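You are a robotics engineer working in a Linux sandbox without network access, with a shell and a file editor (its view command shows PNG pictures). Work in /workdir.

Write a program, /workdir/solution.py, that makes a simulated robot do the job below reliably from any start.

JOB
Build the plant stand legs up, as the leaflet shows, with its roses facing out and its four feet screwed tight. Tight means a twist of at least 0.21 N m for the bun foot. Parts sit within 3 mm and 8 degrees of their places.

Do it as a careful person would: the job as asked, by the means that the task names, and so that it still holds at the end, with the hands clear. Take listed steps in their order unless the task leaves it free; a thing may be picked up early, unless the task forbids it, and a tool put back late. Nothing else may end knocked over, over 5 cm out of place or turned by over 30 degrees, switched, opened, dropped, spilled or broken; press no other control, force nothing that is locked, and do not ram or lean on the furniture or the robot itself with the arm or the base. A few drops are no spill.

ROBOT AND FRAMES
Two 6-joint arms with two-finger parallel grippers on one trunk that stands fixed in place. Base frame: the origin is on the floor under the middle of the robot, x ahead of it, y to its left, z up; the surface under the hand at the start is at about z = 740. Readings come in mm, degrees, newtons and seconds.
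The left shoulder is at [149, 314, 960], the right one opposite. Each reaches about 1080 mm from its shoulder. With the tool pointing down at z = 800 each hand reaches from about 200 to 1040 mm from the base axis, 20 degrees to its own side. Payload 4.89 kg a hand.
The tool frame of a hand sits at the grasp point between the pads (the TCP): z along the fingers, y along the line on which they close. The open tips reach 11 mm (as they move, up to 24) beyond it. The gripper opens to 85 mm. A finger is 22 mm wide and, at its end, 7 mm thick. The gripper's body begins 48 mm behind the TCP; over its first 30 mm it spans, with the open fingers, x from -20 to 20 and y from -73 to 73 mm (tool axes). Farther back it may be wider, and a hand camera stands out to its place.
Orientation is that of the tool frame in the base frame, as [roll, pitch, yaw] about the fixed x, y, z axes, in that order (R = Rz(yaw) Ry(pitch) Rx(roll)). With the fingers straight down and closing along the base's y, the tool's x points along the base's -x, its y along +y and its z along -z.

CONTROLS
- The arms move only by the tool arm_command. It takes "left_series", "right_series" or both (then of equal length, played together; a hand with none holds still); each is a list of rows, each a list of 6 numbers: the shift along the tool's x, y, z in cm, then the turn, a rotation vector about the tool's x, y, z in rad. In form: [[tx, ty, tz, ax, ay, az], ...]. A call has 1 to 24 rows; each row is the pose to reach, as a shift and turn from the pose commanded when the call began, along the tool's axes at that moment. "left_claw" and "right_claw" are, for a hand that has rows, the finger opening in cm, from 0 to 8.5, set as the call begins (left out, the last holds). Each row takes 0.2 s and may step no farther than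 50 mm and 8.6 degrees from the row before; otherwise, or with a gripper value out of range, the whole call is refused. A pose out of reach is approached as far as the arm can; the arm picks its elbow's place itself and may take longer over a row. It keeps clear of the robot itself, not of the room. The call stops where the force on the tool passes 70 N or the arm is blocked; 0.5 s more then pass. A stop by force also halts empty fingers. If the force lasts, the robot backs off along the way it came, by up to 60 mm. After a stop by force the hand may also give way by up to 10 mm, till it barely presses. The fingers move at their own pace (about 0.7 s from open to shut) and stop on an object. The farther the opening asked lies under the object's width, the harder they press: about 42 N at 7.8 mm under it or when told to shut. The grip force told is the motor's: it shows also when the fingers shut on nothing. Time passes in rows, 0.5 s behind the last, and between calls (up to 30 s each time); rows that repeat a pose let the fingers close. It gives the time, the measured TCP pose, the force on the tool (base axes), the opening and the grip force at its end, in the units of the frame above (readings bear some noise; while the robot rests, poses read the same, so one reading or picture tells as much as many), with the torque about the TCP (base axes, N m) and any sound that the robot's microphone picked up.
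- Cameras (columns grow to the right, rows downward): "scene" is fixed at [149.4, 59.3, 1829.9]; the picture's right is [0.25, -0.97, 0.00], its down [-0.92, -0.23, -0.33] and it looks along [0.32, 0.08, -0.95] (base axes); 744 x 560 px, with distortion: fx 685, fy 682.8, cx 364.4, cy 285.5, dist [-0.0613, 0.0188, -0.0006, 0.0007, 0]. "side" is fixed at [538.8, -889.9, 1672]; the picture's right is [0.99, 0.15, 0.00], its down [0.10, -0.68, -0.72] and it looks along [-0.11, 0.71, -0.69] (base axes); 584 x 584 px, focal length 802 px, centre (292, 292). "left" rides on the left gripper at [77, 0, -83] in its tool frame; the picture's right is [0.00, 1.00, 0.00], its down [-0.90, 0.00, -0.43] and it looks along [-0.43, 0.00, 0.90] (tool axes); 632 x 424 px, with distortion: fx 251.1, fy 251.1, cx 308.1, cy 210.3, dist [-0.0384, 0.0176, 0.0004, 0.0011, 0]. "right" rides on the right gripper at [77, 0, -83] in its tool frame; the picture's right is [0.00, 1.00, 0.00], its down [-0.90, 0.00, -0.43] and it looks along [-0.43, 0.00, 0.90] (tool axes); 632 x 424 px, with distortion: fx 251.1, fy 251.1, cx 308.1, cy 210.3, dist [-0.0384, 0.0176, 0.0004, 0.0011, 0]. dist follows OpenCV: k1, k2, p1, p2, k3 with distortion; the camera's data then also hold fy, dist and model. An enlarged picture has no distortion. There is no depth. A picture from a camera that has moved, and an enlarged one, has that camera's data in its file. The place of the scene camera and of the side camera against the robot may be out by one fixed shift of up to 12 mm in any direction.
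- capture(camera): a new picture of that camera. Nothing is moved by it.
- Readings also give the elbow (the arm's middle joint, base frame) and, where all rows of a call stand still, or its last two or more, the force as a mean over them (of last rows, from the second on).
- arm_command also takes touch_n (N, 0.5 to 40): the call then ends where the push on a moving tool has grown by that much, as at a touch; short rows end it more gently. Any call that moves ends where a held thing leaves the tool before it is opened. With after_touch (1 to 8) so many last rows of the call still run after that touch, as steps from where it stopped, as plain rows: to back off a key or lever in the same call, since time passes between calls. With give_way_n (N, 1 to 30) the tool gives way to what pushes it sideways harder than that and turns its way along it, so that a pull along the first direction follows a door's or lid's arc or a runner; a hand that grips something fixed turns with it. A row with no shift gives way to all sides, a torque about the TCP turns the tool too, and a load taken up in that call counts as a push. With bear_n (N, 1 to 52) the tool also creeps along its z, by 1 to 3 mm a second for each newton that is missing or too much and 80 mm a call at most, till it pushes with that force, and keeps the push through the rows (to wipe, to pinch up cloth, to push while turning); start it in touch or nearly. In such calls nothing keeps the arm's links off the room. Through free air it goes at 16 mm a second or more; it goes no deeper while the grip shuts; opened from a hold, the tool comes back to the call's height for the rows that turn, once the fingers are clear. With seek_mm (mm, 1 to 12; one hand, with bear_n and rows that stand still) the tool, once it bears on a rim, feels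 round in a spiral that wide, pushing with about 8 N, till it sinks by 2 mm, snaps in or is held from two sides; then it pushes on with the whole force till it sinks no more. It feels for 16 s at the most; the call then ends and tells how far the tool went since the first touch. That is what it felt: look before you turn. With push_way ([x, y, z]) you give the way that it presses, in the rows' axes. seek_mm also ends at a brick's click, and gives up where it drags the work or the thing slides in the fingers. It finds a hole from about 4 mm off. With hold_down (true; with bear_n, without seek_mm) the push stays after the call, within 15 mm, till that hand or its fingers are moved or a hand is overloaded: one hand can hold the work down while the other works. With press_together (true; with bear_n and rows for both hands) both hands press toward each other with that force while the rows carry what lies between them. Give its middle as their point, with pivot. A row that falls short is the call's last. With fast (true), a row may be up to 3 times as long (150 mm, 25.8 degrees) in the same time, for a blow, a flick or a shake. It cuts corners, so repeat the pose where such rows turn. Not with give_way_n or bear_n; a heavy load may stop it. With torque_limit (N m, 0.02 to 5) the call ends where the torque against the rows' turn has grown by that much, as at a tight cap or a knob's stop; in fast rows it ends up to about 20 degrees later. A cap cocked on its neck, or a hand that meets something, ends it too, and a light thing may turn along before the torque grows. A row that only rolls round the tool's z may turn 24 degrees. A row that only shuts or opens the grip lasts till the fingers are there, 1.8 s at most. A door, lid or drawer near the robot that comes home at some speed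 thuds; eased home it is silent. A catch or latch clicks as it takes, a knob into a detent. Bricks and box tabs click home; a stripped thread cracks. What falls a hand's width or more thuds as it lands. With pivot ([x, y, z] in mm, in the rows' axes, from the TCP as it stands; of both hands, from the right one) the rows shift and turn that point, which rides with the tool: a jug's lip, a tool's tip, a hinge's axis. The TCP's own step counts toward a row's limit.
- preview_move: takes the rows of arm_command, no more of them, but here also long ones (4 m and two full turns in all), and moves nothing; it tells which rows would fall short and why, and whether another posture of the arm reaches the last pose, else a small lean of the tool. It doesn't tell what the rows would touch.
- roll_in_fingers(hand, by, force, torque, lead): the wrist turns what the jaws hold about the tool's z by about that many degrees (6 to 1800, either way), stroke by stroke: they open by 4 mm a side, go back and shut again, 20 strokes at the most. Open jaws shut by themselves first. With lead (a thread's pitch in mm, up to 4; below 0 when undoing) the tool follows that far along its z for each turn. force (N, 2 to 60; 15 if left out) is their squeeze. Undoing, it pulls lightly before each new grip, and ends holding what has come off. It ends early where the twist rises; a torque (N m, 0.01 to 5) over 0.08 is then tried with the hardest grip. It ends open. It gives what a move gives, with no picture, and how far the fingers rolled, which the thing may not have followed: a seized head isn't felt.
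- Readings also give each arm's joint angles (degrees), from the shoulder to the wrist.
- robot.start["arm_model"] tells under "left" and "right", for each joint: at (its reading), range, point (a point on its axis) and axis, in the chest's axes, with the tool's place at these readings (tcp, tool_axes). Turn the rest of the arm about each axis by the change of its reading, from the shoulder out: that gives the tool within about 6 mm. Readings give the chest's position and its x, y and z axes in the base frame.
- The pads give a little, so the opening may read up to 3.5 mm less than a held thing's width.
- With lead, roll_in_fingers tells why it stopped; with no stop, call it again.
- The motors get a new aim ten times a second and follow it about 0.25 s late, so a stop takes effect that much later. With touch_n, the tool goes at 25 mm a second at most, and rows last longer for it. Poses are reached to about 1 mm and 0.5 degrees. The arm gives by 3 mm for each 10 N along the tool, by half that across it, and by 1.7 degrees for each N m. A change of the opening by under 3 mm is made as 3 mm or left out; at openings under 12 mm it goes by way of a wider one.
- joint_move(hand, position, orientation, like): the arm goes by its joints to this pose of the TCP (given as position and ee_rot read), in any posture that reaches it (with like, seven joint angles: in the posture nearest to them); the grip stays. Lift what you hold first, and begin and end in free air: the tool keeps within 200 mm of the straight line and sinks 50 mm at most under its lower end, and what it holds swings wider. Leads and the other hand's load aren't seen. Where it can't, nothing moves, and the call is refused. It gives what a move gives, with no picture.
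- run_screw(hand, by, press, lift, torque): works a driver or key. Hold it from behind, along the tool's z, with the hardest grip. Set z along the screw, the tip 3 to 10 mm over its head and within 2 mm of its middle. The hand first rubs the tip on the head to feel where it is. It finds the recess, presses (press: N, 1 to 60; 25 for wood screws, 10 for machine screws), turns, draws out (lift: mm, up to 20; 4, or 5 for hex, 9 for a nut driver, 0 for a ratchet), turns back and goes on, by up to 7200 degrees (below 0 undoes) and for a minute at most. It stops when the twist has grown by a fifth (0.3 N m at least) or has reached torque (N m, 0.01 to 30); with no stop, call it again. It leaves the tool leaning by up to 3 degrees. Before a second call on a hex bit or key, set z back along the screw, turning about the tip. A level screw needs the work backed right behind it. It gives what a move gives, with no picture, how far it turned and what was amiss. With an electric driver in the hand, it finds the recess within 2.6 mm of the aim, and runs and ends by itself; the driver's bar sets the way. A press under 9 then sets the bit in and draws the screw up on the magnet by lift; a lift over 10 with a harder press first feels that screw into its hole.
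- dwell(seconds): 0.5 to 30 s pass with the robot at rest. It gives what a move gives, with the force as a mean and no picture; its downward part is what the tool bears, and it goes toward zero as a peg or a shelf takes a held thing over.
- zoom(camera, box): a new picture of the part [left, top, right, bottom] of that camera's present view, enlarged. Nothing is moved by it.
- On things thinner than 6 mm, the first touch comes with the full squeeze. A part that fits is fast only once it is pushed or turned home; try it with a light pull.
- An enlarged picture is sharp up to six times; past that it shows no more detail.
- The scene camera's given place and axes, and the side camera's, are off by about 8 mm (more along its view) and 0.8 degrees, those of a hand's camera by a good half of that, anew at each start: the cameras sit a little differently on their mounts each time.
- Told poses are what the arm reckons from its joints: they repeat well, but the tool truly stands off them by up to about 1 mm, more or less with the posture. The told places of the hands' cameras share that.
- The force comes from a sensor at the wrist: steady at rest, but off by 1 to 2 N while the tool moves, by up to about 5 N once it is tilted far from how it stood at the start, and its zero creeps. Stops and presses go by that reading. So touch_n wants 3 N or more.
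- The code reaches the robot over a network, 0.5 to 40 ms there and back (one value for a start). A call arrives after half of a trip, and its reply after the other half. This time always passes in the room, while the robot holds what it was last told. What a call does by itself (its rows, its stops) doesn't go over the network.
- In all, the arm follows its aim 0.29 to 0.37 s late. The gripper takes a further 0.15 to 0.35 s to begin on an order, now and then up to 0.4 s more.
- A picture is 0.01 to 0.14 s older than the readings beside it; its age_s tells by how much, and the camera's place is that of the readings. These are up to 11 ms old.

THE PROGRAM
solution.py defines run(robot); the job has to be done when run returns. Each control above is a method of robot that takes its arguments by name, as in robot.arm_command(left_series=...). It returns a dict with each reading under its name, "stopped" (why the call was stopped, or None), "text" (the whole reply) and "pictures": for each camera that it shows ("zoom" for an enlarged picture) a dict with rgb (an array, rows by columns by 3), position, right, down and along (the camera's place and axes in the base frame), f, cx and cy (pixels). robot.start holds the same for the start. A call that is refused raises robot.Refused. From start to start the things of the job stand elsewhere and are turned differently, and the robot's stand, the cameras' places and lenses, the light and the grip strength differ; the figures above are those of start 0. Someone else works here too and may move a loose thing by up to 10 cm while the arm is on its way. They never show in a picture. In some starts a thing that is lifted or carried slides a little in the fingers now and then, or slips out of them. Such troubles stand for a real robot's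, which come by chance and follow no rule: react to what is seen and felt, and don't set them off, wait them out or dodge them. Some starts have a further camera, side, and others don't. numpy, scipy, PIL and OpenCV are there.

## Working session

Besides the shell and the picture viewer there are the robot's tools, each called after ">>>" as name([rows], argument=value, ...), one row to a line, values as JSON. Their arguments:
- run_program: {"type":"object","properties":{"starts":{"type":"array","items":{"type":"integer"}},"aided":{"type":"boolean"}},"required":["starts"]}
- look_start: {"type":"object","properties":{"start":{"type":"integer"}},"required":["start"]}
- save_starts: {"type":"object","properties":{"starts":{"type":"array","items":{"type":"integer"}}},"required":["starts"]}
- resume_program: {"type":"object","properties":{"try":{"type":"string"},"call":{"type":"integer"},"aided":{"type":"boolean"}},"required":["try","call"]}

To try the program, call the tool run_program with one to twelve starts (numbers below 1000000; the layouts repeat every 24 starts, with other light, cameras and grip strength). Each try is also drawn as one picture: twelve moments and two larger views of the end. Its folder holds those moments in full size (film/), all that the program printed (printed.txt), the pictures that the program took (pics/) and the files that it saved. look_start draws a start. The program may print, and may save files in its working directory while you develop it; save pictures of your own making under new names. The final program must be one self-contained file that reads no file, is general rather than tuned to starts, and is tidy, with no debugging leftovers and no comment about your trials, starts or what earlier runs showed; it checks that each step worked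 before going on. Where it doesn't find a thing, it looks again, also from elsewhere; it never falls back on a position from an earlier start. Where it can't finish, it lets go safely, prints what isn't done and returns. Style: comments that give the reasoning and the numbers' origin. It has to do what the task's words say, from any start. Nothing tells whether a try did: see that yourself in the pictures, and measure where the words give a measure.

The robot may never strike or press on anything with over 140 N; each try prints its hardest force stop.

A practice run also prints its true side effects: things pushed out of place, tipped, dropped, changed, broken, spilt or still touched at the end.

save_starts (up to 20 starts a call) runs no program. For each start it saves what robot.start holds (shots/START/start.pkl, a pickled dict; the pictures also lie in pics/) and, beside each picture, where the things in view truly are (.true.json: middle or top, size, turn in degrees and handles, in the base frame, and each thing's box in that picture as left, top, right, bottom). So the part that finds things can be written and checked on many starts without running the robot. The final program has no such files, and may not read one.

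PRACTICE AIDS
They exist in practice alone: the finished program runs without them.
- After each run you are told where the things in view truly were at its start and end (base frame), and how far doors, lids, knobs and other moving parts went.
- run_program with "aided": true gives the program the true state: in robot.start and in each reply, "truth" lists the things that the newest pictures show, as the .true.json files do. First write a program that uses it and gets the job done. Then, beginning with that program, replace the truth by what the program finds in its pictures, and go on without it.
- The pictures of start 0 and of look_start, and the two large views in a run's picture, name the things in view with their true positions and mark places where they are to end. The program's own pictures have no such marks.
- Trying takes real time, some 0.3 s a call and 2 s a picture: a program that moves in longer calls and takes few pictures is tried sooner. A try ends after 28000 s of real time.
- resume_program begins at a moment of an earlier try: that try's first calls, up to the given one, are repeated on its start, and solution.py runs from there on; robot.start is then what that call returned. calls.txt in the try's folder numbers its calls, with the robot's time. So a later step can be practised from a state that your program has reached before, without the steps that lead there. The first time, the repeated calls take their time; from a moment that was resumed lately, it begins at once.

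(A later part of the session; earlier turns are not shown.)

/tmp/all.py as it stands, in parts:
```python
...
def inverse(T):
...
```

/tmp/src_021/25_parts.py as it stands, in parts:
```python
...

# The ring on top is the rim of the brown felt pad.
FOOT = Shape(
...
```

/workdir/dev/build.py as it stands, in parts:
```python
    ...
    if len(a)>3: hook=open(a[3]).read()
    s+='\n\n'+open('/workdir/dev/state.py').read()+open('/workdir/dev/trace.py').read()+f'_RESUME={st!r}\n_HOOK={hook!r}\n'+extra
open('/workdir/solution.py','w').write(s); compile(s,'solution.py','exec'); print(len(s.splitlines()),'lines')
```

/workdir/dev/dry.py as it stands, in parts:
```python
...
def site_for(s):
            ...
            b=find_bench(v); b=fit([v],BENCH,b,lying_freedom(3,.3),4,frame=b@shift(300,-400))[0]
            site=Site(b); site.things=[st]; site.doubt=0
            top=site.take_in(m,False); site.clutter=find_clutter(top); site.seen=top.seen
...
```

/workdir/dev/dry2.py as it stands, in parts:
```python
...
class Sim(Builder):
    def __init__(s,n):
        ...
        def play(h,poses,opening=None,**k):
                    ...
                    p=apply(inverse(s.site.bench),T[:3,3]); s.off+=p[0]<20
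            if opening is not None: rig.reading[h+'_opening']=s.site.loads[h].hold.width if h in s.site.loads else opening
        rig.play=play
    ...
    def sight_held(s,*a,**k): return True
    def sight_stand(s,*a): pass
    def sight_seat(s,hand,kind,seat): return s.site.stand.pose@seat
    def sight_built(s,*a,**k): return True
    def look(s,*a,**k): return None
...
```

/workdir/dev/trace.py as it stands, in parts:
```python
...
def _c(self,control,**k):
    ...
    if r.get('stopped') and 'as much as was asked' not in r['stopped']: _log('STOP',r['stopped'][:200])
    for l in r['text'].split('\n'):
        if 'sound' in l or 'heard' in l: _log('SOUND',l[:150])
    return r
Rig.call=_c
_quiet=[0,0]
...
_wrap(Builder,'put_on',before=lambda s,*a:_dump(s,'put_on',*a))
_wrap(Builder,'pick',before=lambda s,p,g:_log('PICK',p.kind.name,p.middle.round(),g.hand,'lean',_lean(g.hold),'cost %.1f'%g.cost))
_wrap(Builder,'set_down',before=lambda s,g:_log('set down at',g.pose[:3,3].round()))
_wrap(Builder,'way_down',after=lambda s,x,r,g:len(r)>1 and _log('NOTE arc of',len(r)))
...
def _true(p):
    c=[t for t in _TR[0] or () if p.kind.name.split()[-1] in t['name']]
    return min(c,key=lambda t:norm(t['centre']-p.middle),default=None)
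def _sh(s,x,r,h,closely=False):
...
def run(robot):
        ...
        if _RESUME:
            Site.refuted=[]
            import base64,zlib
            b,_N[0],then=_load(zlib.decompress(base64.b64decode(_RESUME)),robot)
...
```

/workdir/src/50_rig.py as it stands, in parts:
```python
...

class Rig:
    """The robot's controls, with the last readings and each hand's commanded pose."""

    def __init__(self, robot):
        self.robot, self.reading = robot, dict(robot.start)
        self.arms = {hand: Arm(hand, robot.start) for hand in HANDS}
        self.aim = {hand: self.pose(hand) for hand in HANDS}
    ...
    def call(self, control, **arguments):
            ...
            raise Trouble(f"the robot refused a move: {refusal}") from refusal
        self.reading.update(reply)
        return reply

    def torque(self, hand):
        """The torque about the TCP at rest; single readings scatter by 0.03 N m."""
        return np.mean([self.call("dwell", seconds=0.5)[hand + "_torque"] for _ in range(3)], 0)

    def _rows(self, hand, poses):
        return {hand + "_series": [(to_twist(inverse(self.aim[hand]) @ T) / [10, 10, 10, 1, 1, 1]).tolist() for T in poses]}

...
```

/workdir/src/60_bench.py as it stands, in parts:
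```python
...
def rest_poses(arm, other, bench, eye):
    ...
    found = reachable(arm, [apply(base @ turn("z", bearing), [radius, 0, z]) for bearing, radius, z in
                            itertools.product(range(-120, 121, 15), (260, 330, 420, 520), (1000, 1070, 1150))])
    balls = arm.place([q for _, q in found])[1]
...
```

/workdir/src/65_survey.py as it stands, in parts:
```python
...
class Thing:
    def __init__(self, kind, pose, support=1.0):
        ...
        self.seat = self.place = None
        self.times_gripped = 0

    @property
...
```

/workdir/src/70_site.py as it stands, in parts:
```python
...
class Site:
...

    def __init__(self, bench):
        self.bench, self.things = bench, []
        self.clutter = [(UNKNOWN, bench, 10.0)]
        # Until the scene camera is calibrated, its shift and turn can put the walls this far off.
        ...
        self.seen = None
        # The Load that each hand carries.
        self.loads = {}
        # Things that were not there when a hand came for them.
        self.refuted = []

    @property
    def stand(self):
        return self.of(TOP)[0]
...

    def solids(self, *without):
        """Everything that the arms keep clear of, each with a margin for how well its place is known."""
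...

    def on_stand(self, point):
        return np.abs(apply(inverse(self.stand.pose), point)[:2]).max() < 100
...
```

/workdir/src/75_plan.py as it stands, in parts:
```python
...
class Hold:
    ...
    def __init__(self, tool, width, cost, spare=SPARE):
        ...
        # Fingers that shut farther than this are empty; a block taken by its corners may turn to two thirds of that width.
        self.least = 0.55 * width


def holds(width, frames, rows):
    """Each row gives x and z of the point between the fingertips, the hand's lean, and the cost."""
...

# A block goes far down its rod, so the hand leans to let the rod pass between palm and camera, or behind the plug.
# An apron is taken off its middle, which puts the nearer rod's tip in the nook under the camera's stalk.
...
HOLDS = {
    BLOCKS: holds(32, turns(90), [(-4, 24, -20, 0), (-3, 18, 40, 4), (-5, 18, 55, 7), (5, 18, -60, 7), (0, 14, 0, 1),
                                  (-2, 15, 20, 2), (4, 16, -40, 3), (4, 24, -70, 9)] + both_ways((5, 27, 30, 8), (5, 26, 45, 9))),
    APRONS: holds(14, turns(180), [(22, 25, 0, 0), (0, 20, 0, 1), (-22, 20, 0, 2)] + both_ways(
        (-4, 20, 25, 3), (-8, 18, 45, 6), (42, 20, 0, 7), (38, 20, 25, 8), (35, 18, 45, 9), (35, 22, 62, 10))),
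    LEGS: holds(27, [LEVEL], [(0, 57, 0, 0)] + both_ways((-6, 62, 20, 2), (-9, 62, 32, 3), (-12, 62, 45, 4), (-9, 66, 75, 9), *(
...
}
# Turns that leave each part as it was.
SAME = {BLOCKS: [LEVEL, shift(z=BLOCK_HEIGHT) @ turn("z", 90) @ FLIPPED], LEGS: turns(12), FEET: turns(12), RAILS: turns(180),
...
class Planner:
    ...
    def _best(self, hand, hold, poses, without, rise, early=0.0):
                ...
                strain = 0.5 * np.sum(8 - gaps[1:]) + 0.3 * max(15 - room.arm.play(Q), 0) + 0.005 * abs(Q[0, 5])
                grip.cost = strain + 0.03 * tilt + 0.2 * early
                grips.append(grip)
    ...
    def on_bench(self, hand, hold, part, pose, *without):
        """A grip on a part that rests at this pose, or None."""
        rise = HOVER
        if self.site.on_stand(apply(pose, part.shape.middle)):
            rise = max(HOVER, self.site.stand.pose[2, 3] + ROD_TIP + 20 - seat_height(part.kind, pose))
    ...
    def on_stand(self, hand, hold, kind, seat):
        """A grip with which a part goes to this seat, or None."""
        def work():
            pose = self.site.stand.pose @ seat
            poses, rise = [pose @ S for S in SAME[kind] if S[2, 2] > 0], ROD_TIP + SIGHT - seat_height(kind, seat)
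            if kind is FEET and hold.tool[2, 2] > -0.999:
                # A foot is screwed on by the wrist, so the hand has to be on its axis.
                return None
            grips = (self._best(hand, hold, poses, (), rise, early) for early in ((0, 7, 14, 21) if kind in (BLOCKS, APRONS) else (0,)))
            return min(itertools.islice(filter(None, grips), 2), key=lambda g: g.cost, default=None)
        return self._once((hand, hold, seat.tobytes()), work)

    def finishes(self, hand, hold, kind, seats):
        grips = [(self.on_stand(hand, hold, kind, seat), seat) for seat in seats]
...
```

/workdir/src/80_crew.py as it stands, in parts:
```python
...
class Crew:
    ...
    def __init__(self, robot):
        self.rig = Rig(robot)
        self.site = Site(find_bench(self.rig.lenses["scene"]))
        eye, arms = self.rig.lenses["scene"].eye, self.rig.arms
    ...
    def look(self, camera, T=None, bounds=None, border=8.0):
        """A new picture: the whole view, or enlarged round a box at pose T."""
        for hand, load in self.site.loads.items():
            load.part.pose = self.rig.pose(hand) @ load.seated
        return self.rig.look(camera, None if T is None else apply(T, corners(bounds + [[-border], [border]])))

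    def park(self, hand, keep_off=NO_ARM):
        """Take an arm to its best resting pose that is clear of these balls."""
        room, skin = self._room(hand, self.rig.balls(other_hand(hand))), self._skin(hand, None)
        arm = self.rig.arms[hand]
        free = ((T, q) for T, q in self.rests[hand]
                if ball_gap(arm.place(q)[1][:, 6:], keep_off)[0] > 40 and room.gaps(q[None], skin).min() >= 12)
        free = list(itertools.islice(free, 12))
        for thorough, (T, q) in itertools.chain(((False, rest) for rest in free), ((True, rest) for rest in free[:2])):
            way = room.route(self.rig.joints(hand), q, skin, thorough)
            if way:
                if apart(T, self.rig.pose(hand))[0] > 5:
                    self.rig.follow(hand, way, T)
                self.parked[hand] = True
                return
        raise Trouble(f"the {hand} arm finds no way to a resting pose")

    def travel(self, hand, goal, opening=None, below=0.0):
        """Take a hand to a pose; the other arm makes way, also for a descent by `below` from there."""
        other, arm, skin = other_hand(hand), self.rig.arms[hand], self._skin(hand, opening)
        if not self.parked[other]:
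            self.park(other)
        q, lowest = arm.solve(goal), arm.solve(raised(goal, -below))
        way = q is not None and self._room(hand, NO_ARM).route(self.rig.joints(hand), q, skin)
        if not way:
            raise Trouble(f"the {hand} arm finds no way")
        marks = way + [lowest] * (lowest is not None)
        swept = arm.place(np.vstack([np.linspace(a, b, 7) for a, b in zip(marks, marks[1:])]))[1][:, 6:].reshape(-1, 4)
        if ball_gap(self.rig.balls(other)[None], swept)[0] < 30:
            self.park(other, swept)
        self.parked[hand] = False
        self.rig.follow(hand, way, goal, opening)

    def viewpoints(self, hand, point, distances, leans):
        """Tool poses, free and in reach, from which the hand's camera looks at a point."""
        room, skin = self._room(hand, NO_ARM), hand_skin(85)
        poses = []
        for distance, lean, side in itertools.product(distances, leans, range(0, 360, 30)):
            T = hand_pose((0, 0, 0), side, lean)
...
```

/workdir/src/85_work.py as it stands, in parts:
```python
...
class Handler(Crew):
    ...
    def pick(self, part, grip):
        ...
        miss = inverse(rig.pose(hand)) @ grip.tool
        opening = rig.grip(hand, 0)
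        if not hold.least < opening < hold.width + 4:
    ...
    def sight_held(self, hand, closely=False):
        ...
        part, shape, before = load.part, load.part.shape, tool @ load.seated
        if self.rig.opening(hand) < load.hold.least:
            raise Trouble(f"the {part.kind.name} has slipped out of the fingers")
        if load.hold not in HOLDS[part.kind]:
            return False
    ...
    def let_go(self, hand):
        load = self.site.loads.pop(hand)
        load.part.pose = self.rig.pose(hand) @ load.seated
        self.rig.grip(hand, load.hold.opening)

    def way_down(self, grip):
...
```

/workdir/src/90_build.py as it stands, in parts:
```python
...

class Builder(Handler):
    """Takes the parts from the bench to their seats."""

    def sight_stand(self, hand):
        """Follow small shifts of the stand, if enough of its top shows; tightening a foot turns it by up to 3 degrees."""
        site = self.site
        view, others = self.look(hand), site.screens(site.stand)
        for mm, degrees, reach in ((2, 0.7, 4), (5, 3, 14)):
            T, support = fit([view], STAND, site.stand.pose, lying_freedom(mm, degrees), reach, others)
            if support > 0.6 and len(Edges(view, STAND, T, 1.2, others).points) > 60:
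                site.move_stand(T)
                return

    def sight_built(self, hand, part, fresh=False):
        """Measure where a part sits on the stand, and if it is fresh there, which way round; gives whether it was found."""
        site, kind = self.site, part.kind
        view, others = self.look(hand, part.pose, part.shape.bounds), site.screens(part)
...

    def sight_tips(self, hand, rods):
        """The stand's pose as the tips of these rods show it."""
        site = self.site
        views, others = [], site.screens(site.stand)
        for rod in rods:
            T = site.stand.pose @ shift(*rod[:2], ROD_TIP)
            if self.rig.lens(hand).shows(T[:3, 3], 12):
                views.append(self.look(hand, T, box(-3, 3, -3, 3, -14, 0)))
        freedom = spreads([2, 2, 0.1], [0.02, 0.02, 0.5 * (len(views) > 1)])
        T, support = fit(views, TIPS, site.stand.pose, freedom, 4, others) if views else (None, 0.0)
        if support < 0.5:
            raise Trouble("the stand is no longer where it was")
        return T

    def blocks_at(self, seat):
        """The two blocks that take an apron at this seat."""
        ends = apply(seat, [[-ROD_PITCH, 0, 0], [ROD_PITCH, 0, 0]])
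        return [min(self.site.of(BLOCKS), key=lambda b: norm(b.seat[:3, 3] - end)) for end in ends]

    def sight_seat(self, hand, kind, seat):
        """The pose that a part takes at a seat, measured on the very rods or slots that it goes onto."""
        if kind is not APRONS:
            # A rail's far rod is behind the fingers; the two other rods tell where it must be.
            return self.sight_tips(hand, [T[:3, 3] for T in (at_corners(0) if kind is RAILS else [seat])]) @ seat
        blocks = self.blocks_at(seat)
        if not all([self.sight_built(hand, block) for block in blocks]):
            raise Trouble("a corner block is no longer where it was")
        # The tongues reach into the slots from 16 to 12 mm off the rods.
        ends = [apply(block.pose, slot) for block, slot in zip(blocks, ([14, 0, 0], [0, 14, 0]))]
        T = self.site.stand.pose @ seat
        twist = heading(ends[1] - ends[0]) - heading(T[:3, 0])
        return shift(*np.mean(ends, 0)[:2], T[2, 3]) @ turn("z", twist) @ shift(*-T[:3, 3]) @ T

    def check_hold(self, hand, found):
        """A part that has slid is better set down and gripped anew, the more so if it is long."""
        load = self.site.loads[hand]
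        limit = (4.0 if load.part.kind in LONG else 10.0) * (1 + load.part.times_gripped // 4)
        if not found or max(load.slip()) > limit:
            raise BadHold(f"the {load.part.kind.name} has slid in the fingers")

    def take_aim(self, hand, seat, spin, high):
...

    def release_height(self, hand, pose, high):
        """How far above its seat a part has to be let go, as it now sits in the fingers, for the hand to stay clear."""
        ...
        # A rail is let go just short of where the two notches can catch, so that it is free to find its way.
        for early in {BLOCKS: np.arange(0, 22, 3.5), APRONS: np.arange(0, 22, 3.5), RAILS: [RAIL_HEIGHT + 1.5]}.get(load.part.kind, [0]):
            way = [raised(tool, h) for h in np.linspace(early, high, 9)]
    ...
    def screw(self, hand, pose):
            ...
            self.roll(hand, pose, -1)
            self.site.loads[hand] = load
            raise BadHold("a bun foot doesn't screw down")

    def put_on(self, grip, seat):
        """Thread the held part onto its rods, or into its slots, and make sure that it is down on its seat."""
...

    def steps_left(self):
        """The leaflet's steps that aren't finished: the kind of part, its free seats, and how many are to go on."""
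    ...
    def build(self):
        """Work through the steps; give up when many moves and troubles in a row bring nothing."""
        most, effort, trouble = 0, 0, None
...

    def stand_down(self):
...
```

```bash
cd /workdir; cp -r src /tmp/src_bak_$(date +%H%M); cat > /tmp/e1.py <<'EOF'
import sys; sys.path.insert(0,'/tmp')
from sub import *
# --- loss detection
sub('50_rig.py','''class Rig:
    """The robot's controls, with the last readings and each hand's commanded pose."""

    def __init__(self, robot):
        self.robot, self.reading = robot, dict(robot.start)
''','''class Dropped(Trouble):
    """A part has left the fingers."""


class Rig:
    """The robot's controls, with the last readings, each hand's commanded pose and the Load that it carries."""

    def __init__(self, robot):
        self.robot, self.reading, self.loads = robot, dict(robot.start), {}
''')
sub('50_rig.py','''        self.reading.update(reply)
        return reply
''','''        self.reading.update(reply)
        for hand, load in list(self.loads.items()):
            load.part.pose = self.pose(hand) @ load.seated
            if "left the tool" in (reply["stopped"] or "") or self.opening(hand) < load.hold.least:
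                self.aim[hand], load.part.lost = self.pose(hand), True
                del self.loads[hand]
                raise Dropped(f"the {load.part.kind.name} has slipped out of the fingers")
        return reply
''')
sub('65_survey.py','''        self.times_gripped = 0
''','''        # How often it has been gripped, the (hand, hold) of each try that went amiss, and whether it has fallen since.
        self.times_gripped, self.mishaps, self.lost = 0, [], False
''')
sub('70_site.py','''    def __init__(self, bench):
        self.bench, self.things = bench, []
''','''    def __init__(self, bench, loads):
        self.bench, self.loads, self.things = bench, loads, []
''')
sub('70_site.py','''        # The Load that each hand carries.
        self.loads = {}
''','')
sub('80_crew.py','Site(find_bench(self.rig.lenses["scene"]))','Site(find_bench(self.rig.lenses["scene"]), self.rig.loads)')
sub('80_crew.py','''        for hand, load in self.site.loads.items():
            load.part.pose = self.rig.pose(hand) @ load.seated
''','')
sub('75_plan.py','''        self.least = 0.55 * width
''','''        self.least = 0.55 * width
        # This gives the full squeeze, yet fingers that lose their part don't close on a rod.
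        self.shut = max(self.least - 4, 0)
''')
sub('85_work.py','opening = rig.grip(hand, 0)','opening = rig.grip(hand, hold.shut)')
sub('85_work.py','''        if self.rig.opening(hand) < load.hold.least:
            raise Trouble(f"the {part.kind.name} has slipped out of the fingers")
''','')
sub('85_work.py','''        load = self.site.loads.pop(hand)
        load.part.pose = self.rig.pose(hand) @ load.seated
        self.rig.grip(hand, load.hold.opening)
''','''        self.rig.grip(hand, self.site.loads.pop(hand).hold.opening)
''')
# --- deeper holds
sub('75_plan.py','''    BLOCKS: holds(32, turns(90), [(-4, 24, -20, 0), (-3, 18, 40, 4), (-5, 18, 55, 7), (5, 18, -60, 7), (0, 14, 0, 1),
                                  (-2, 15, 20, 2), (4, 16, -40, 3), (4, 24, -70, 9)] + both_ways((5, 27, 30, 8), (5, 26, 45, 9))),
    APRONS: holds(14, turns(180), [(22, 25, 0, 0), (0, 20, 0, 1), (-22, 20, 0, 2)] + both_ways(
''','''    BLOCKS: holds(32, turns(90), [(-4, 9, -20, 0), (-4, 22, -20, 5), (-3, 14, 40, 5), (-5, 18, 55, 9), (5, 18, -60, 9), (0, 7, 0, 1),
                                  (-2, 9, 20, 2), (4, 14, -40, 3), (4, 24, -70, 9)] + both_ways((5, 27, 30, 12), (5, 26, 45, 13))),
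    APRONS: holds(14, turns(180), [(22, 13, 0, 0), (22, 25, 0, 5), (0, 13, 0, 1), (-22, 13, 0, 2)] + both_ways(
''')
sub('75_plan.py','''# A block goes far down''','''# Parts are taken deep, so that one that slides is still held; blocks and aprons then drop the last 20 mm on their own.
# A block goes far down''')
sub('75_plan.py','grip.cost = strain + 0.03 * tilt + 0.2 * early','grip.cost = strain + 0.03 * tilt + 0.1 * early + 6 * sum(part.mishaps.count((hand, hold)) for part in without[:1])')
# --- coordination
between('80_crew.py','    def park(self','    def viewpoints','''    def park(self, hand, keep_off=NO_ARM):
        """Take an arm to its best resting pose, of those that leave most room to these balls."""
        room, skin = self._room(hand, self.rig.balls(other_hand(hand))), self._skin(hand, None)
        free = [(T, q) for T, q in self.rests[hand] if room.gaps(q[None], skin).min() >= 8]
        free.sort(key=lambda rest: -min(ball_gap(room.arm.place(rest[1])[1][:, 6::2], keep_off)[0] // 25, 4))
        for thorough, (T, q) in itertools.chain(((False, rest) for rest in free[:16]), ((True, rest) for rest in free[:2])):
            way = room.route(self.rig.joints(hand), q, skin, thorough)
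            if way:
                if apart(T, self.rig.pose(hand))[0] > 5:
                    self.rig.follow(hand, way, T)
                self.parked[hand] = True
                return
        raise Trouble(f"the {hand} arm finds no way to a resting pose")

    def travel(self, hand, goal, opening=None, below=0.0):
        """Take a hand to a pose; the other arm makes way, also for a descent by `below` from there."""
        def gap_to(balls):
            return ball_gap(rig.balls(other)[None], balls.reshape(-1, 4))[0]

        rig, other, arm, skin = self.rig, other_hand(hand), self.rig.arms[hand], self._skin(hand, opening)
        if not self.parked[other]:
            self.park(other)
        q, lowest = arm.solve(goal), arm.solve(raised(goal, -below))
        way = q is not None and self._room(hand, NO_ARM).route(rig.joints(hand), q, skin)
        if way:
            marks = way + [q if lowest is None else lowest]
            swept = arm.place(np.vstack([np.linspace(a, b, 7) for a, b in zip(marks, marks[1:])]))[1][:, 6:]
            if gap_to(swept) < 50:
                self.park(other, swept[:, ::2].reshape(-1, 4))
            if gap_to(swept) < 30:
                way = gap_to(swept[-7:]) > 20 and self._room(hand, rig.balls(other)).route(rig.joints(hand), q, skin)
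        if not way:
            raise Trouble(f"the {hand} arm finds no way")
        self.parked[hand] = False
        rig.follow(hand, way, goal, opening)

''')
sub('60_bench.py','(260, 330, 420, 520), (1000, 1070, 1150))','(260, 330, 420, 520), (1000, 1070, 1150, 1280))')
EOF
python3 /tmp/e1.py; sed -i 's/Site(d\[.bench.\])/Site(d["bench"],rig.loads)/; s/site=Site(b);/site=Site(b,rig.loads);/' dev/dry.py dev/lib.py; grep -n "Site(" dev/*.py
```

```text
dev/dry.py:15:            site=Site(b,rig.loads); site.things=[st]; site.doubt=0
dev/dry.py:20:    site=Site(d["bench"],rig.loads); site.doubt=0; site.seen=d['seen']; site.clutter=[(Shape(hidden=b),T,m) for b,T,m in d['clutter']]
dev/lib.py:87:    site=Site(d["bench"],rig.loads); site.doubt=0; site.seen=d['seen']; site.clutter=[(Shape(hidden=b),T,m) for b,T,m in d['clutter']]
```

```bash
cd /workdir; cat > /tmp/e2.py <<'EOF'
import sys; sys.path.insert(0,'/tmp')
from sub import *
sub('75_plan.py',' + 6 * sum(part.mishaps.count((hand, hold)) for part in without[:1])','')
between('75_plan.py','        rise = HOVER\n','    def on_stand','''        def work():
            rise = HOVER
            if self.site.on_stand(apply(pose, part.shape.middle)):
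                rise = max(HOVER, self.site.stand.pose[2, 3] + ROD_TIP + 20 - seat_height(part.kind, pose))
            grip = self._best(hand, hold, [pose @ S for S in SAME[part.kind]], (part, *without), rise)
            if grip:
                grip.cost += 5 * part.mishaps.count((hand, hold))
            return grip
        return self._once((hand, hold, part, pose.tobytes(), without), work)

''')
sub('25_parts.py','''# The ring on top is''','''CROSS = Shape(boxes=[box(-114, 114, -10, 10, 0, 12), box(-10, 10, -114, 114, 0, 12)], step=4)

# The ring on top is''')
between('90_build.py','    def sight_stand','    def sight_built','''    def sight_stand(self, hand):
        """Follow small shifts of the stand, if enough of it shows; tightening a foot turns it by some degrees."""
        site, view = self.site, self.look(hand)
        rails = [part for part in site.built_in() if part.kind is RAILS]
        shape, place, own = (CROSS, rails[0].seat, rails) if len(rails) == 2 else (STAND, LEVEL, [site.stand])
        others = screens(site.things, site.stand.middle, *own)
        for mm, degrees, reach in ((2, 0.7, 4), (5, 3, 12), (8, 5, 22)):
            T, support = fit([view], shape, site.stand.pose @ place, lying_freedom(mm, degrees), reach, others)
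            if support > 0.6 and len(Edges(view, shape, T, 1.2, others).points) > 60:
                site.move_stand(T @ inverse(place))
                return

''')
between('90_build.py','    def sight_tips','    def release_height','''    def sight_tips(self, hand, rods):
        """The stand's pose as the tips of these rods show it."""
        site = self.site
        views, others = [], site.screens(site.stand)
        for rod in rods:
            T = site.stand.pose @ shift(*rod[:2], ROD_TIP)
            if self.rig.lens(hand).shows(T[:3, 3], 12):
                views.append(self.look(hand, T, box(-3, 3, -3, 3, -14, 0)))
        freedom = spreads([2, 2, 0.1], [0.02, 0.02, 0.5 * (len(views) > 1)])
        T, support = fit(views, TIPS, site.stand.pose, freedom, 4, others) if views else (None, 0.0)
        if support < 0.5:
            raise Trouble("the stand is no longer where it was")
        return T

    def sight_seat(self, hand, kind, seat):
        """The pose that a part takes at a seat, measured on the very rods or slots that it goes onto."""
        if kind is not APRONS:
            return self.sight_tips(hand, rods_at(kind, seat)) @ seat
        blocks = [min(self.site.of(BLOCKS), key=lambda b: norm(b.seat[:3, 3] - rod)) for rod in rods_at(kind, seat)]
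        if not all([self.sight_built(hand, block) for block in blocks]):
            raise Trouble("a corner block is no longer where it was")
        # The tongues reach into the slots from 16 to 12 mm off the rods.
        ends = [apply(block.pose, slot) for block, slot in zip(blocks, ([14, 0, 0], [0, 14, 0]))]
        T = self.site.stand.pose @ seat
        twist = heading(ends[1] - ends[0]) - heading(T[:3, 0])
        return shift(*np.mean(ends, 0)[:2], T[2, 3]) @ turn("z", twist) @ shift(*-T[:3, 3]) @ T

    def check_hold(self, hand, found):
        """A part that has tipped, or a long one that has slid, is better set down and gripped anew."""
        load = self.site.loads[hand]
        limits = np.array((4.0, 4.0) if load.part.kind in LONG else (20.0, 8.0)) * (1 + load.part.times_gripped // 4)
        if not found or np.any(load.slip() > limits):
            raise BadHold(f"the {load.part.kind.name} has slid in the fingers")

    def aiming_pose(self, hand, seat, hover):
        """A pose beside `hover` from which neither the fingers nor their part hide what it goes onto."""
        def merit(offset):
            tool = shift(*offset) @ hover
            lens = self.rig.lens(hand, tool)
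            seen = lens.shows(marks, 12) & in_sight(lens.eye, marks, [(fingers, tool, 3.0), (load.part.shape, tool @ load.seated, 2.0)])
            # Should the part fall, it is easier to get at beside the stand than inside it.
            return seen.mean() - 0.002 * norm(offset) + 0.002 * offset @ unit(stand[:3, :3] @ seat[:3, 3] * [1, 1, 0])

        load, stand = self.site.loads[hand], self.site.stand.pose
        fingers, kind = Shape(hidden=finger_boxes(self.rig.opening(hand))), load.part.kind
        ring = (BOARD + BLOCK_HEIGHT, 16) if kind is APRONS else (ROD_TIP, 7)
        marks = apply(stand, np.vstack([ring_marks(*rod[:2], *ring, 1, 8)[:, :3] for rod in rods_at(kind, seat)]))
        across = hover[:3, 1]
        offsets = [y * across + x * np.cross(across, UP) for y in (-40, 40, -58, 58) for x in (0, -25, 25)]
        room, skin = self._room(hand, NO_ARM), self._skin(hand, None)
        poses = (shift(*offset) @ hover for offset in sorted(offsets, key=merit, reverse=True))
        return next((T for T in poses if room.gap_along([T], skin) > 0), hover)

    def take_aim(self, hand, seat, spin, high):
        """Measure the held part and its seat from the same place, so that the camera's errors cancel."""
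        site, load = self.site, self.site.loads[hand]
        self.check_hold(hand, True)
        hover = load.tool_for(raised(site.stand.pose @ seat @ spin, high))
        self.travel(hand, self.aiming_pose(hand, seat, hover), below=high)
        self.check_hold(hand, self.sight_held(hand, closely=True))
        self.sight_stand(hand)
        return self.sight_seat(hand, load.part.kind, seat) @ spin

''')
sub('90_build.py','''class Builder(Handler):''','''def rods_at(kind, seat):
    """The rods that tell where a part goes. A rail's far rod is behind the fingers; the other three stand in for it."""
    if kind is RAILS:
        return [T[:3, 3] for T in at_corners(0)]
    return apply(seat, [[-ROD_PITCH, 0, 0], [ROD_PITCH, 0, 0]] if kind is APRONS else [[0, 0, 0]])


class Builder(Handler):''')
sub('90_build.py','''            self.site.loads[hand] = load
            raise BadHold("a bun''','''            rig.grip(hand, load.hold.shut)
            self.site.loads[hand] = load
            raise BadHold("a bun''')
between('90_build.py','    def put_on','    def steps_left','''    def thread(self, hand, seat, spin):
        """Start the held part on its rods or in its slots, and lower it or screw it down."""
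        rig, site, load = self.rig, self.site, self.site.loads[hand]
        kind = load.part.kind
        high = ROD_TIP + SIGHT - seat_height(kind, seat)
        for attempt in range(3):
            pose = self.take_aim(hand, seat, spin, high)
            early = self.release_height(hand, site.stand.pose @ seat @ spin, high)
            if self.start_on(hand, pose, BLOCK_HEIGHT if kind is APRONS else high - SIGHT, attempt > 0):
                return self.screw(hand, pose) if kind is FEET else self.lower(hand, pose, early)
            self.move(hand, raised(rig.aim[hand], pose[2, 3] + high - load.part.pose[2, 3]), 18.0)
        raise BadHold(f"the {kind.name} doesn't go on")

    def put_on(self, grip, seat):
        """Put the held part on its seat, and make sure by touch and by sight that it is there."""
        rig, site, hand = self.rig, self.site, grip.hand
        load, part = site.loads[hand], site.loads[hand].part
        kind, spin = part.kind, inverse(site.stand.pose @ seat) @ grip.pose
        try:
            self.thread(hand, seat, spin)
        except Dropped:
            # A part that was already lined up has most likely fallen onto its seat.
            if kind is FEET or norm((part.pose - site.stand.pose @ seat)[:2, 3]) > 6:
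                raise
            part.lost = False
        pose = site.stand.pose @ seat @ spin
        site.loads.pop(hand, None)
        rig.grip(hand, load.hold.opening)
        # The rods keep the hand off blocks and legs, which have nothing to catch on.
        down = kind not in LONG or self.press_home(hand, pose, load, part.pose[2, 3] - pose[2, 3])
        part.seat = part.place = seat
        site.move_stand(site.stand.pose)
        above = load.tool_for(pose)[2, 3] + ROD_TIP + SIGHT - seat_height(kind, seat) - 30
        self.move(hand, raised(rig.aim[hand], max(above - rig.aim[hand][2, 3], 20)), 18.0)
        self.sight_stand(hand)
        if not (kind is FEET or self.sight_built(hand, part, fresh=True) and down):
            part.seat, part.lost = None, True
            raise Trouble(f"the {kind.name} isn't down on its seat")

    def lift_clear(self):
        """Raise each busy hand, with what it holds, over what is near it."""
        rig, site = self.rig, self.site
        site.forget_lost()
        for hand in HANDS:
            if not self.parked[hand]:
                lowest = apply(rig.pose(hand), self._skin(hand, None))[:, 2].min()
                near = norm(rig.pose(hand)[:2, 3] - site.stand.pose[:2, 3]) < 170
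                rise = site.bench[2, 3] + (ROD_TIP + 25 if near else 30) - lowest
                if rise > 0:
                    rig.glide(hand, raised(rig.pose(hand), rise), 12.0)

    def recover(self, troubles):
        """Get the hands clear and empty; unless only a hold was bad, look over the bench anew."""
        self.lift_clear()
        if self.site.loads and len(troubles) > 1:
            self.survey(True)
        for hand in list(self.site.loads):
            self.put_back(hand)
        if not all(isinstance(trouble, BadHold) for trouble in troubles):
            self.survey(True)

    def advance(self, kind, seats):
        """Make one move toward filling one of these seats."""
        site = self.site
        if not site.loose(kind):
            site.refuted.clear()
            raise Trouble(f"a {kind.name} is not to be found")
        busy = next((hand for hand in HANDS if not self.parked[hand]), None)
        plan = Planner(self.rig, site).next_move(site.loose(kind), seats, busy)
        if not plan:
            raise Trouble(f"no hand can get at a {kind.name}")
        part, pick, put, seat = plan
        try:
            if self.pick(part, pick):
                self.set_down(put) if seat is None else self.put_on(put, seat)
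        except Trouble as trouble:
            if not isinstance(trouble, (BadHold, Dropped)):
                part.mishaps.append((pick.hand, pick.hold))
            raise

''')
between('90_build.py','        most, effort, trouble = 0','    def stand_down','''        most, effort, troubles = 0, 0, []
        for kind, seats, _ in iter(lambda: next(self.steps_left(), None), None):
            built = len(self.site.built_in())
            most, effort = max(most, built), 0 if built > most else effort + (3 if troubles else 1)
            if effort > 50:
                return
            try:
                if troubles:
                    self.recover(troubles)
                    troubles = []
                else:
                    self.advance(kind, seats)
            except Trouble as trouble:
                print(trouble)
                troubles.append(trouble)

''')
sub('70_site.py','''        self.refuted = []
''','''        self.refuted = []
        # Where parts were when they fell.
        self.lost_at = []
''')
sub('70_site.py','''    def solids(self''','''    def forget_lost(self):
        self.lost_at += [t.middle for t in self.things if t.lost]
        self.things = [t for t in self.things if not t.lost]

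    def solids(self''')
# trace
sub('/workdir/dev/trace.py',"    return min(c,key=lambda t:norm(t['centre']-p.middle),default=None)","    return min([t for t in c if norm(t['centre']-p.middle)<70],key=lambda t:norm(t['centre']-p.middle),default=None)")
sub('/workdir/dev/trace.py',"_wrap(Builder,'set_down'","_wrap(Builder,'aiming_pose',after=lambda s,x,r,h,seat,hover:_log('   aim',(r-hover)[:3,3]@hover[:3,:3],'open %.1f'%s.rig.opening(h)))\n_wrap(Builder,'set_down'")
sub('/workdir/dev/trace.py',"    for l in r['text'].split('\\n'):\n","    for l in r['text'].split('\\n'):\n        if 'leant' in l: _log('NOTE',l[:150])\n")
sub('/workdir/dev/trace.py',"'lean',_lean(g.hold),","'lean',_lean(g.hold),'z %.0f'%(g.hold.tool@[0,0,tip_reach(g.hold.width),1])[2],")
sub('/workdir/dev/trace.py',"            Site.refuted=[]\n","")
sub('/workdir/dev/dry2.py',"            if opening is not None: rig","                if h in s.site.loads: s.site.loads[h].part.pose=T@s.site.loads[h].seated\n            if opening is not None: rig")
EOF
python3 /tmp/e2.py; OMP_NUM_THREADS=1 timeout 570 python3 dev/dry2.py -v | cut -c1-330
```

```text
0 picks 23 rows 1481 off 0 gap 99 T=84  | Bl40/18 Bl20/9 Bl20/9 Br20/22 Bl30/27 Al0/25 Al0/25 Al0/13 Ar0/13 Al0/13 Ll0/57 Ll20/62 Ll32/62 Ll45/62 Rl0/2 Rl25/5 Fl0/4 Fl-32/8 Fl0/4 Fl32/8 Fl0/4 Fl-32/8 Fl0/4 early [14, 14, 0, 10, 10, 0, 14, 14]
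1 picks 19 rows 1111 off 0 gap 91 T=27  | Br20/9 Br20/9 Br20/9 Br-40/14 Ar0/13 Ar0/13 Ar0/25 Ar0/25 Lr0/57 Lr0/57 Lr-20/62 Lr-32/62 Rr0/2 Rr0/10 Fr0/4 Fr0/4 Fr0/4 Fr-20/6 Fr0/4 early [14, 14, 14, 0, 17, 14, 10, 0]
2 picks 20 rows 1263 off 0 gap 99 T=31  | Fr-20/6 Br20/9 Br20/9 Br20/9 Br30/27 Ar0/13 Ar0/25 Ar0/25 Ar0/25 Lr0/57 Lr0/57 Lr0/57 Lr-20/62 Rr0/2 Rr0/10 Fr0/4 Fr0/4 Fr0/4 Fr-20/6 Fr0/4 early [14, 14, 14, 10, 17, 10, 0, 0]
3 picks 19 rows 1135 off 0 gap 99 T=28  | Br20/9 Br20/9 Br20/9 Br20/9 Ar0/13 Ar0/13 Ar0/25 Ar0/25 Lr0/57 Lr-20/62 Lr-32/62 Lr-32/62 Rr0/2 Rr0/10 Fr0/4 Fr0/4 Fr0/4 Fr-20/6 Fr0/4 early [14, 14, 14, 14, 17, 17, 10, 0]
4 picks 23 rows 1403 off 0 gap 99 T=39  | Bl20/9 Bl20/22 Bl20/22 Bl20/9 Al0/13 Al0/13 Al0/25 Ar-25/20 Ll0/57 Ll0/57 Ll-32/62 Ll-28/40 Ll47/58 Rl0/2 Rl0/10 Fl-32/8 Fl0/4 Fl-20/6 Fl0/4 Fl20/6 Fl0/4 Fl-32/8 Fl0/4 early [14, 0, 0, 14, 17, 17, 10, 14]
5 picks 21 rows 1234 off 9 gap 99 T=36  | Bl20/9 Bl20/9 Bl20/9 Bl20/9 Al0/13 Al0/25 Al0/25 Al0/25 Ll0/57 Ll0/57 Ll0/57 Ll20/62 Rl0/2 Rl0/10 Fl0/4 Fl32/8 Fl0/4 Fl-20/6 Fl0/4 Fl20/6 Fl0/4 early [14, 14, 14, 14, 14, 0, 0, 10]
6 picks 23 rows 1458 off 12 gap 99 T=28  | Bl20/9 Bl20/9 Bl20/9 Bl-20/9 Bl20/9 Al0/13 Al0/25 Al0/25 Al0/25 Ll0/57 Ll0/57 Ll-32/62 Ll-28/40 Ll47/58 Rl0/2 Rl0/10 Fl0/4 Fl-20/6 Fl0/4 Fl-32/8 Fl0/4 Fl-20/6 Fl0/4 early [14, 14, 14, 14, 17, 0, 10, 10]
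7 picks 22 rows 1333 off 4 gap 47 T=47  | Lr38/72 Br-10/11 Br20/9 Br20/9 Br20/9 Br20/9 Ar0/13 Ar0/13 Ar0/25 Ar0/25 Lr0/57 Lr0/57 Lr-20/62 Lr-32/62 Rr0/2 Rr0/10 Fr0/4 Fr0/4 Fr-20/6 Fr0/4 Fr-20/6 Fr0/4 early [14, 14, 14, 14, 17, 17, 0, 0]
8 picks 24 rows 1767 off 17 gap 95 T=68  | Bl20/9 Bl20/9 Bl-37/21 Bl20/9 Bl8/14 Bl20/9 Al0/13 Al0/25 Al0/25 Ar0/20 Al0/13 Ll0/57 Ll0/57 Ll-20/62 Ll32/62 Rl0/2 Rr0/10 Fl0/4 Fl-32/8 Fr0/4 Fl20/6 Fl0/4 Fl-45/10 Fl0/4 early [14, 14, 14, 14, 14, 0, 10, 14]
11 picks 22 rows 1414 off 1 gap 99 T=29  | Bl20/9 Bl20/9 Bl20/9 Bl20/9 Al0/13 Al0/25 Al0/25 Ar0/13 Al0/13 Ll0/57 Ll0/57 Ll20/62 Ll-32/62 Rl0/2 Rl0/10 Fl0/4 Fl-20/6 Fl0/4 Fl-20/6 Fl0/4 Fl45/10 Fl0/4 early [14, 14, 14, 14, 14, 0, 10, 14]
12 picks 21 rows 1265 off 1 gap 99 T=22  | Bl20/9 Bl20/9 Bl20/9 Bl20/9 Bl20/9 Al0/13 Al0/13 Al0/25 Al0/25 Ll0/57 Ll0/57 Ll-20/62 Ll-20/62 Rl0/2 Rl0/10 Fl0/4 Fl0/4 Fl-20/6 Fl0/4 Fl-32/8 Fl0/4 early [14, 14, 14, 14, 17, 17, 10, 0]
14 picks 20 rows 1108 off 0 gap 99 T=21  | Bl20/9 Bl20/9 Bl20/9 Bl20/9 Al0/25 Al0/25 Al0/25 Al0/25 Ll0/57 Ll0/57 Ll-32/62 Ll-32/62 Rl0/2 Rl0/10 Fl0/4 Fl0/4 Fl-20/6 Fl0/4 Fl-20/6 Fl0/4 early [14, 14, 14, 14, 0, 10, 10, 10]
15 picks 22 rows 1348 off 13 gap 99 T=56  | Bl-9/16 Bl20/9 Bl20/9 Bl20/9 Bl20/9 Al0/25 Al0/25 Al0/25 Al-25/20 Ll0/57 Ll0/57 Ll-20/62 Ll-32/62 Rl0/2 Rl0/10 Fl0/4 Fl-20/6 Fl0/4 Fl-32/8 Fl0/4 Fl-45/10 Fl0/4 early [14, 14, 14, 14, 0, 0, 10, 14]
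16 picks 20 rows 1200 off 0 gap 99 T=21  | Bl20/9 Bl20/9 Bl20/9 Bl20/22 Al0/13 Al0/13 Al0/25 Al0/25 Ll0/57 Ll0/57 Ll-20/62 Ll-45/78 Rl0/2 Rl0/10 Fl0/4 Fl0/4 Fl-32/8 Fl0/4 Fl-20/6 Fl0/4 early [14, 14, 14, 0, 17, 17, 10, 10]
17 picks 23 rows 1514 off 5 gap 99 T=43  | Bl29/11 Bl20/9 Bl20/9 Bl20/22 Bl40/14 Bl20/9 Al0/13 Al0/25 Ar0/13 Al0/25 Ll0/57 Ll0/57 Ll0/57 Ll-20/62 Rl0/2 Rl0/10 Fl0/4 Fl20/6 Fl0/4 Fl-32/8 Fl0/4 Fl-32/8 Fl0/4 early [14, 14, 0, 14, 14, 10, 17, 10]
18 picks 22 rows 1291 off 13 gap 99 T=44  | Bl20/9 Bl20/9 Bl20/9 Bl28/11 Bl20/9 Al0/25 Al0/25 Al0/25 Al0/25 Ll0/57 Ll0/57 Ll-20/62 Ll-27/40 Ll48/58 Rl0/2 Rl0/10 Fl0/4 Fl0/4 Fl-20/6 Fl0/4 Fl32/8 Fl0/4 early [14, 14, 14, 14, 10, 10, 10, 0]
19 picks 23 rows 1512 off 7 gap 99 T=29  | Bl20/9 Bl20/9 Bl20/9 Bl40/14 Bl20/9 Al0/13 Al0/25 Al0/25 Ar0/13 Al0/13 Ll0/57 Ll0/57 Ll0/57 Ll0/57 Rl0/2 Rl0/10 Fl0/4 Fl20/6 Fl0/4 Fl-20/6 Fr0/4 Fl20/6 Fl0/4 early [14, 14, 14, 14, 17, 10, 0, 17]
20 picks 19 rows 1098 off 0 gap 99 T=20  | Bl20/9 Bl20/9 Bl20/9 Bl20/9 Al0/13 Al0/25 Al0/25 Al0/25 Ll0/57 Ll0/57 Ll-20/62 Ll-20/62 Rl0/2 Rl0/10 Fl0/4 Fl0/4 Fl0/4 Fl-20/6 Fl0/4 early [14, 14, 14, 14, 17, 10, 0, 0]
21 picks 23 rows 1342 off 0 gap 99 T=36  | Bl20/9 Bl20/9 Bl20/9 Bl0/7 Bl20/9 Al0/13 Al0/25 Al0/25 Al0/25 Ll0/57 Ll0/57 Ll20/62 Ll45/58 Rl25/7 Rl0/10 Fl-32/8 Fl0/4 Fl-20/6 Fl0/4 Fl20/6 Fl0/4 Fl20/6 Fl0/4 early [14, 14, 14, 14, 17, 10, 0, 10]
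22 picks 21 rows 1294 off 18 gap 99 T=25  | Bl20/9 Bl20/9 Bl20/9 Bl-45/26 Bl20/9 Al0/13 Al0/25 Al0/25 Al0/25 Ll0/57 Ll-20/62 Ll-20/62 Ll-20/62 Rl0/2 Rl0/10 Fl0/4 Fl0/4 Fl20/6 Fl0/4 Fl-20/6 Fl0/4 early [14, 14, 14, 14, 17, 0, 10, 0]
23 picks 21 rows 1356 off 3 gap 99 T=52  | Fl7/3 Bl20/9 Bl20/9 Bl20/9 Bl-40/14 Al0/13 Al0/13 Al0/25 Al0/25 Ll0/57 Ll0/57 Ll0/57 Ll-27/40 Ll-48/58 Rl0/2 Rl0/10 Fl0/4 Fl0/4 Fl0/4 Fl-20/6 Fl0/4 early [14, 14, 14, 0, 14, 17, 10, 10]
```

```bash
cd /workdir; cat > /tmp/e3.py <<'EOF'
import sys; sys.path.insert(0,'/tmp')
from sub import *
sub('75_plan.py','''for early in ((0, 7, 14, 21) if kind in (BLOCKS, APRONS) else (0,)))''','''for early in EARLY.get(kind, [0])[::2])''')
sub('75_plan.py','''# Turns that leave each''','''# Heights over its seat at which a part may be let go; an apron is still 12 mm in its slots at the last.
EARLY = dict.fromkeys((BLOCKS, APRONS), np.arange(0, 29, 3.5))
# Turns that leave each''')
sub('75_plan.py','then drop the last 20 mm on their own','then slide home on their own')
sub('90_build.py','''{BLOCKS: np.arange(0, 22, 3.5), APRONS: np.arange(0, 22, 3.5), RAILS: [RAIL_HEIGHT + 1.5]}.get(load.part.kind, [0])''','''[RAIL_HEIGHT + 1.5] if load.part.kind is RAILS else EARLY.get(load.part.kind, [0])''')
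EOF
python3 /tmp/e3.py; OMP_NUM_THREADS=1 timeout 570 python3 dev/dry2.py -v 1 2 14 15 18 22 | cut -c1-330; python3 dev/build.py t
```

```text
1 picks 19 rows 1102 off 0 gap 91 T=19  | Br20/9 Br20/9 Br20/9 Br-40/14 Ar0/13 Ar0/13 Ar0/13 Ar0/25 Lr0/57 Lr0/57 Lr-20/62 Lr-32/62 Rr0/2 Rr0/10 Fr0/4 Fr0/4 Fr0/4 Fr-20/6 Fr0/4 early [14, 14, 14, 0, 17, 14, 17, 0]
2 picks 20 rows 1251 off 0 gap 99 T=22  | Fr-20/6 Br20/9 Br20/9 Br20/9 Br30/27 Ar0/13 Ar0/13 Ar0/13 Ar0/25 Lr0/57 Lr0/57 Lr0/57 Lr-20/62 Rr0/2 Rr0/10 Fr0/4 Fr0/4 Fr0/4 Fr-20/6 Fr0/4 early [14, 14, 14, 10, 17, 17, 17, 0]
14 picks 20 rows 1104 off 0 gap 99 T=22  | Bl20/9 Bl20/9 Bl20/9 Bl20/9 Al0/13 Al0/25 Al0/13 Al0/25 Ll0/57 Ll0/57 Ll-32/62 Ll-32/62 Rl0/2 Rl0/10 Fl0/4 Fl0/4 Fl-20/6 Fl0/4 Fl-20/6 Fl0/4 early [14, 14, 14, 14, 17, 10, 17, 10]
15 picks 22 rows 1415 off 13 gap 99 T=58  | Bl-9/16 Bl20/9 Bl20/9 Bl20/9 Bl20/9 Ar0/13 Ar0/13 Al0/13 Al0/13 Ll0/57 Ll0/57 Ll-20/62 Ll-32/62 Rl0/2 Rl0/10 Fl0/4 Fl-20/6 Fl0/4 Fl-32/8 Fl0/4 Fl-45/10 Fl0/4 early [14, 14, 14, 14, 17, 14, 17, 14]
18 picks 22 rows 1286 off 13 gap 99 T=47  | Bl20/9 Bl20/9 Bl20/9 Bl28/11 Bl20/9 Al0/13 Al0/13 Al0/13 Al0/13 Ll0/57 Ll0/57 Ll-20/62 Ll-27/40 Ll48/58 Rl0/2 Rl0/10 Fl0/4 Fl0/4 Fl-20/6 Fl0/4 Fl32/8 Fl0/4 early [14, 14, 14, 14, 17, 17, 14, 14]
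22 picks 21 rows 1269 off 18 gap 99 T=25  | Bl20/9 Bl20/9 Bl20/9 Bl-45/26 Bl20/9 Al0/13 Al0/13 Al0/13 Al0/13 Ll0/57 Ll-20/62 Ll-20/62 Ll-20/62 Rl0/2 Rl0/10 Fl0/4 Fl0/4 Fl20/6 Fl0/4 Fl-20/6 Fl0/4 early [14, 14, 14, 14, 17, 17, 14, 14]
2681 lines
```

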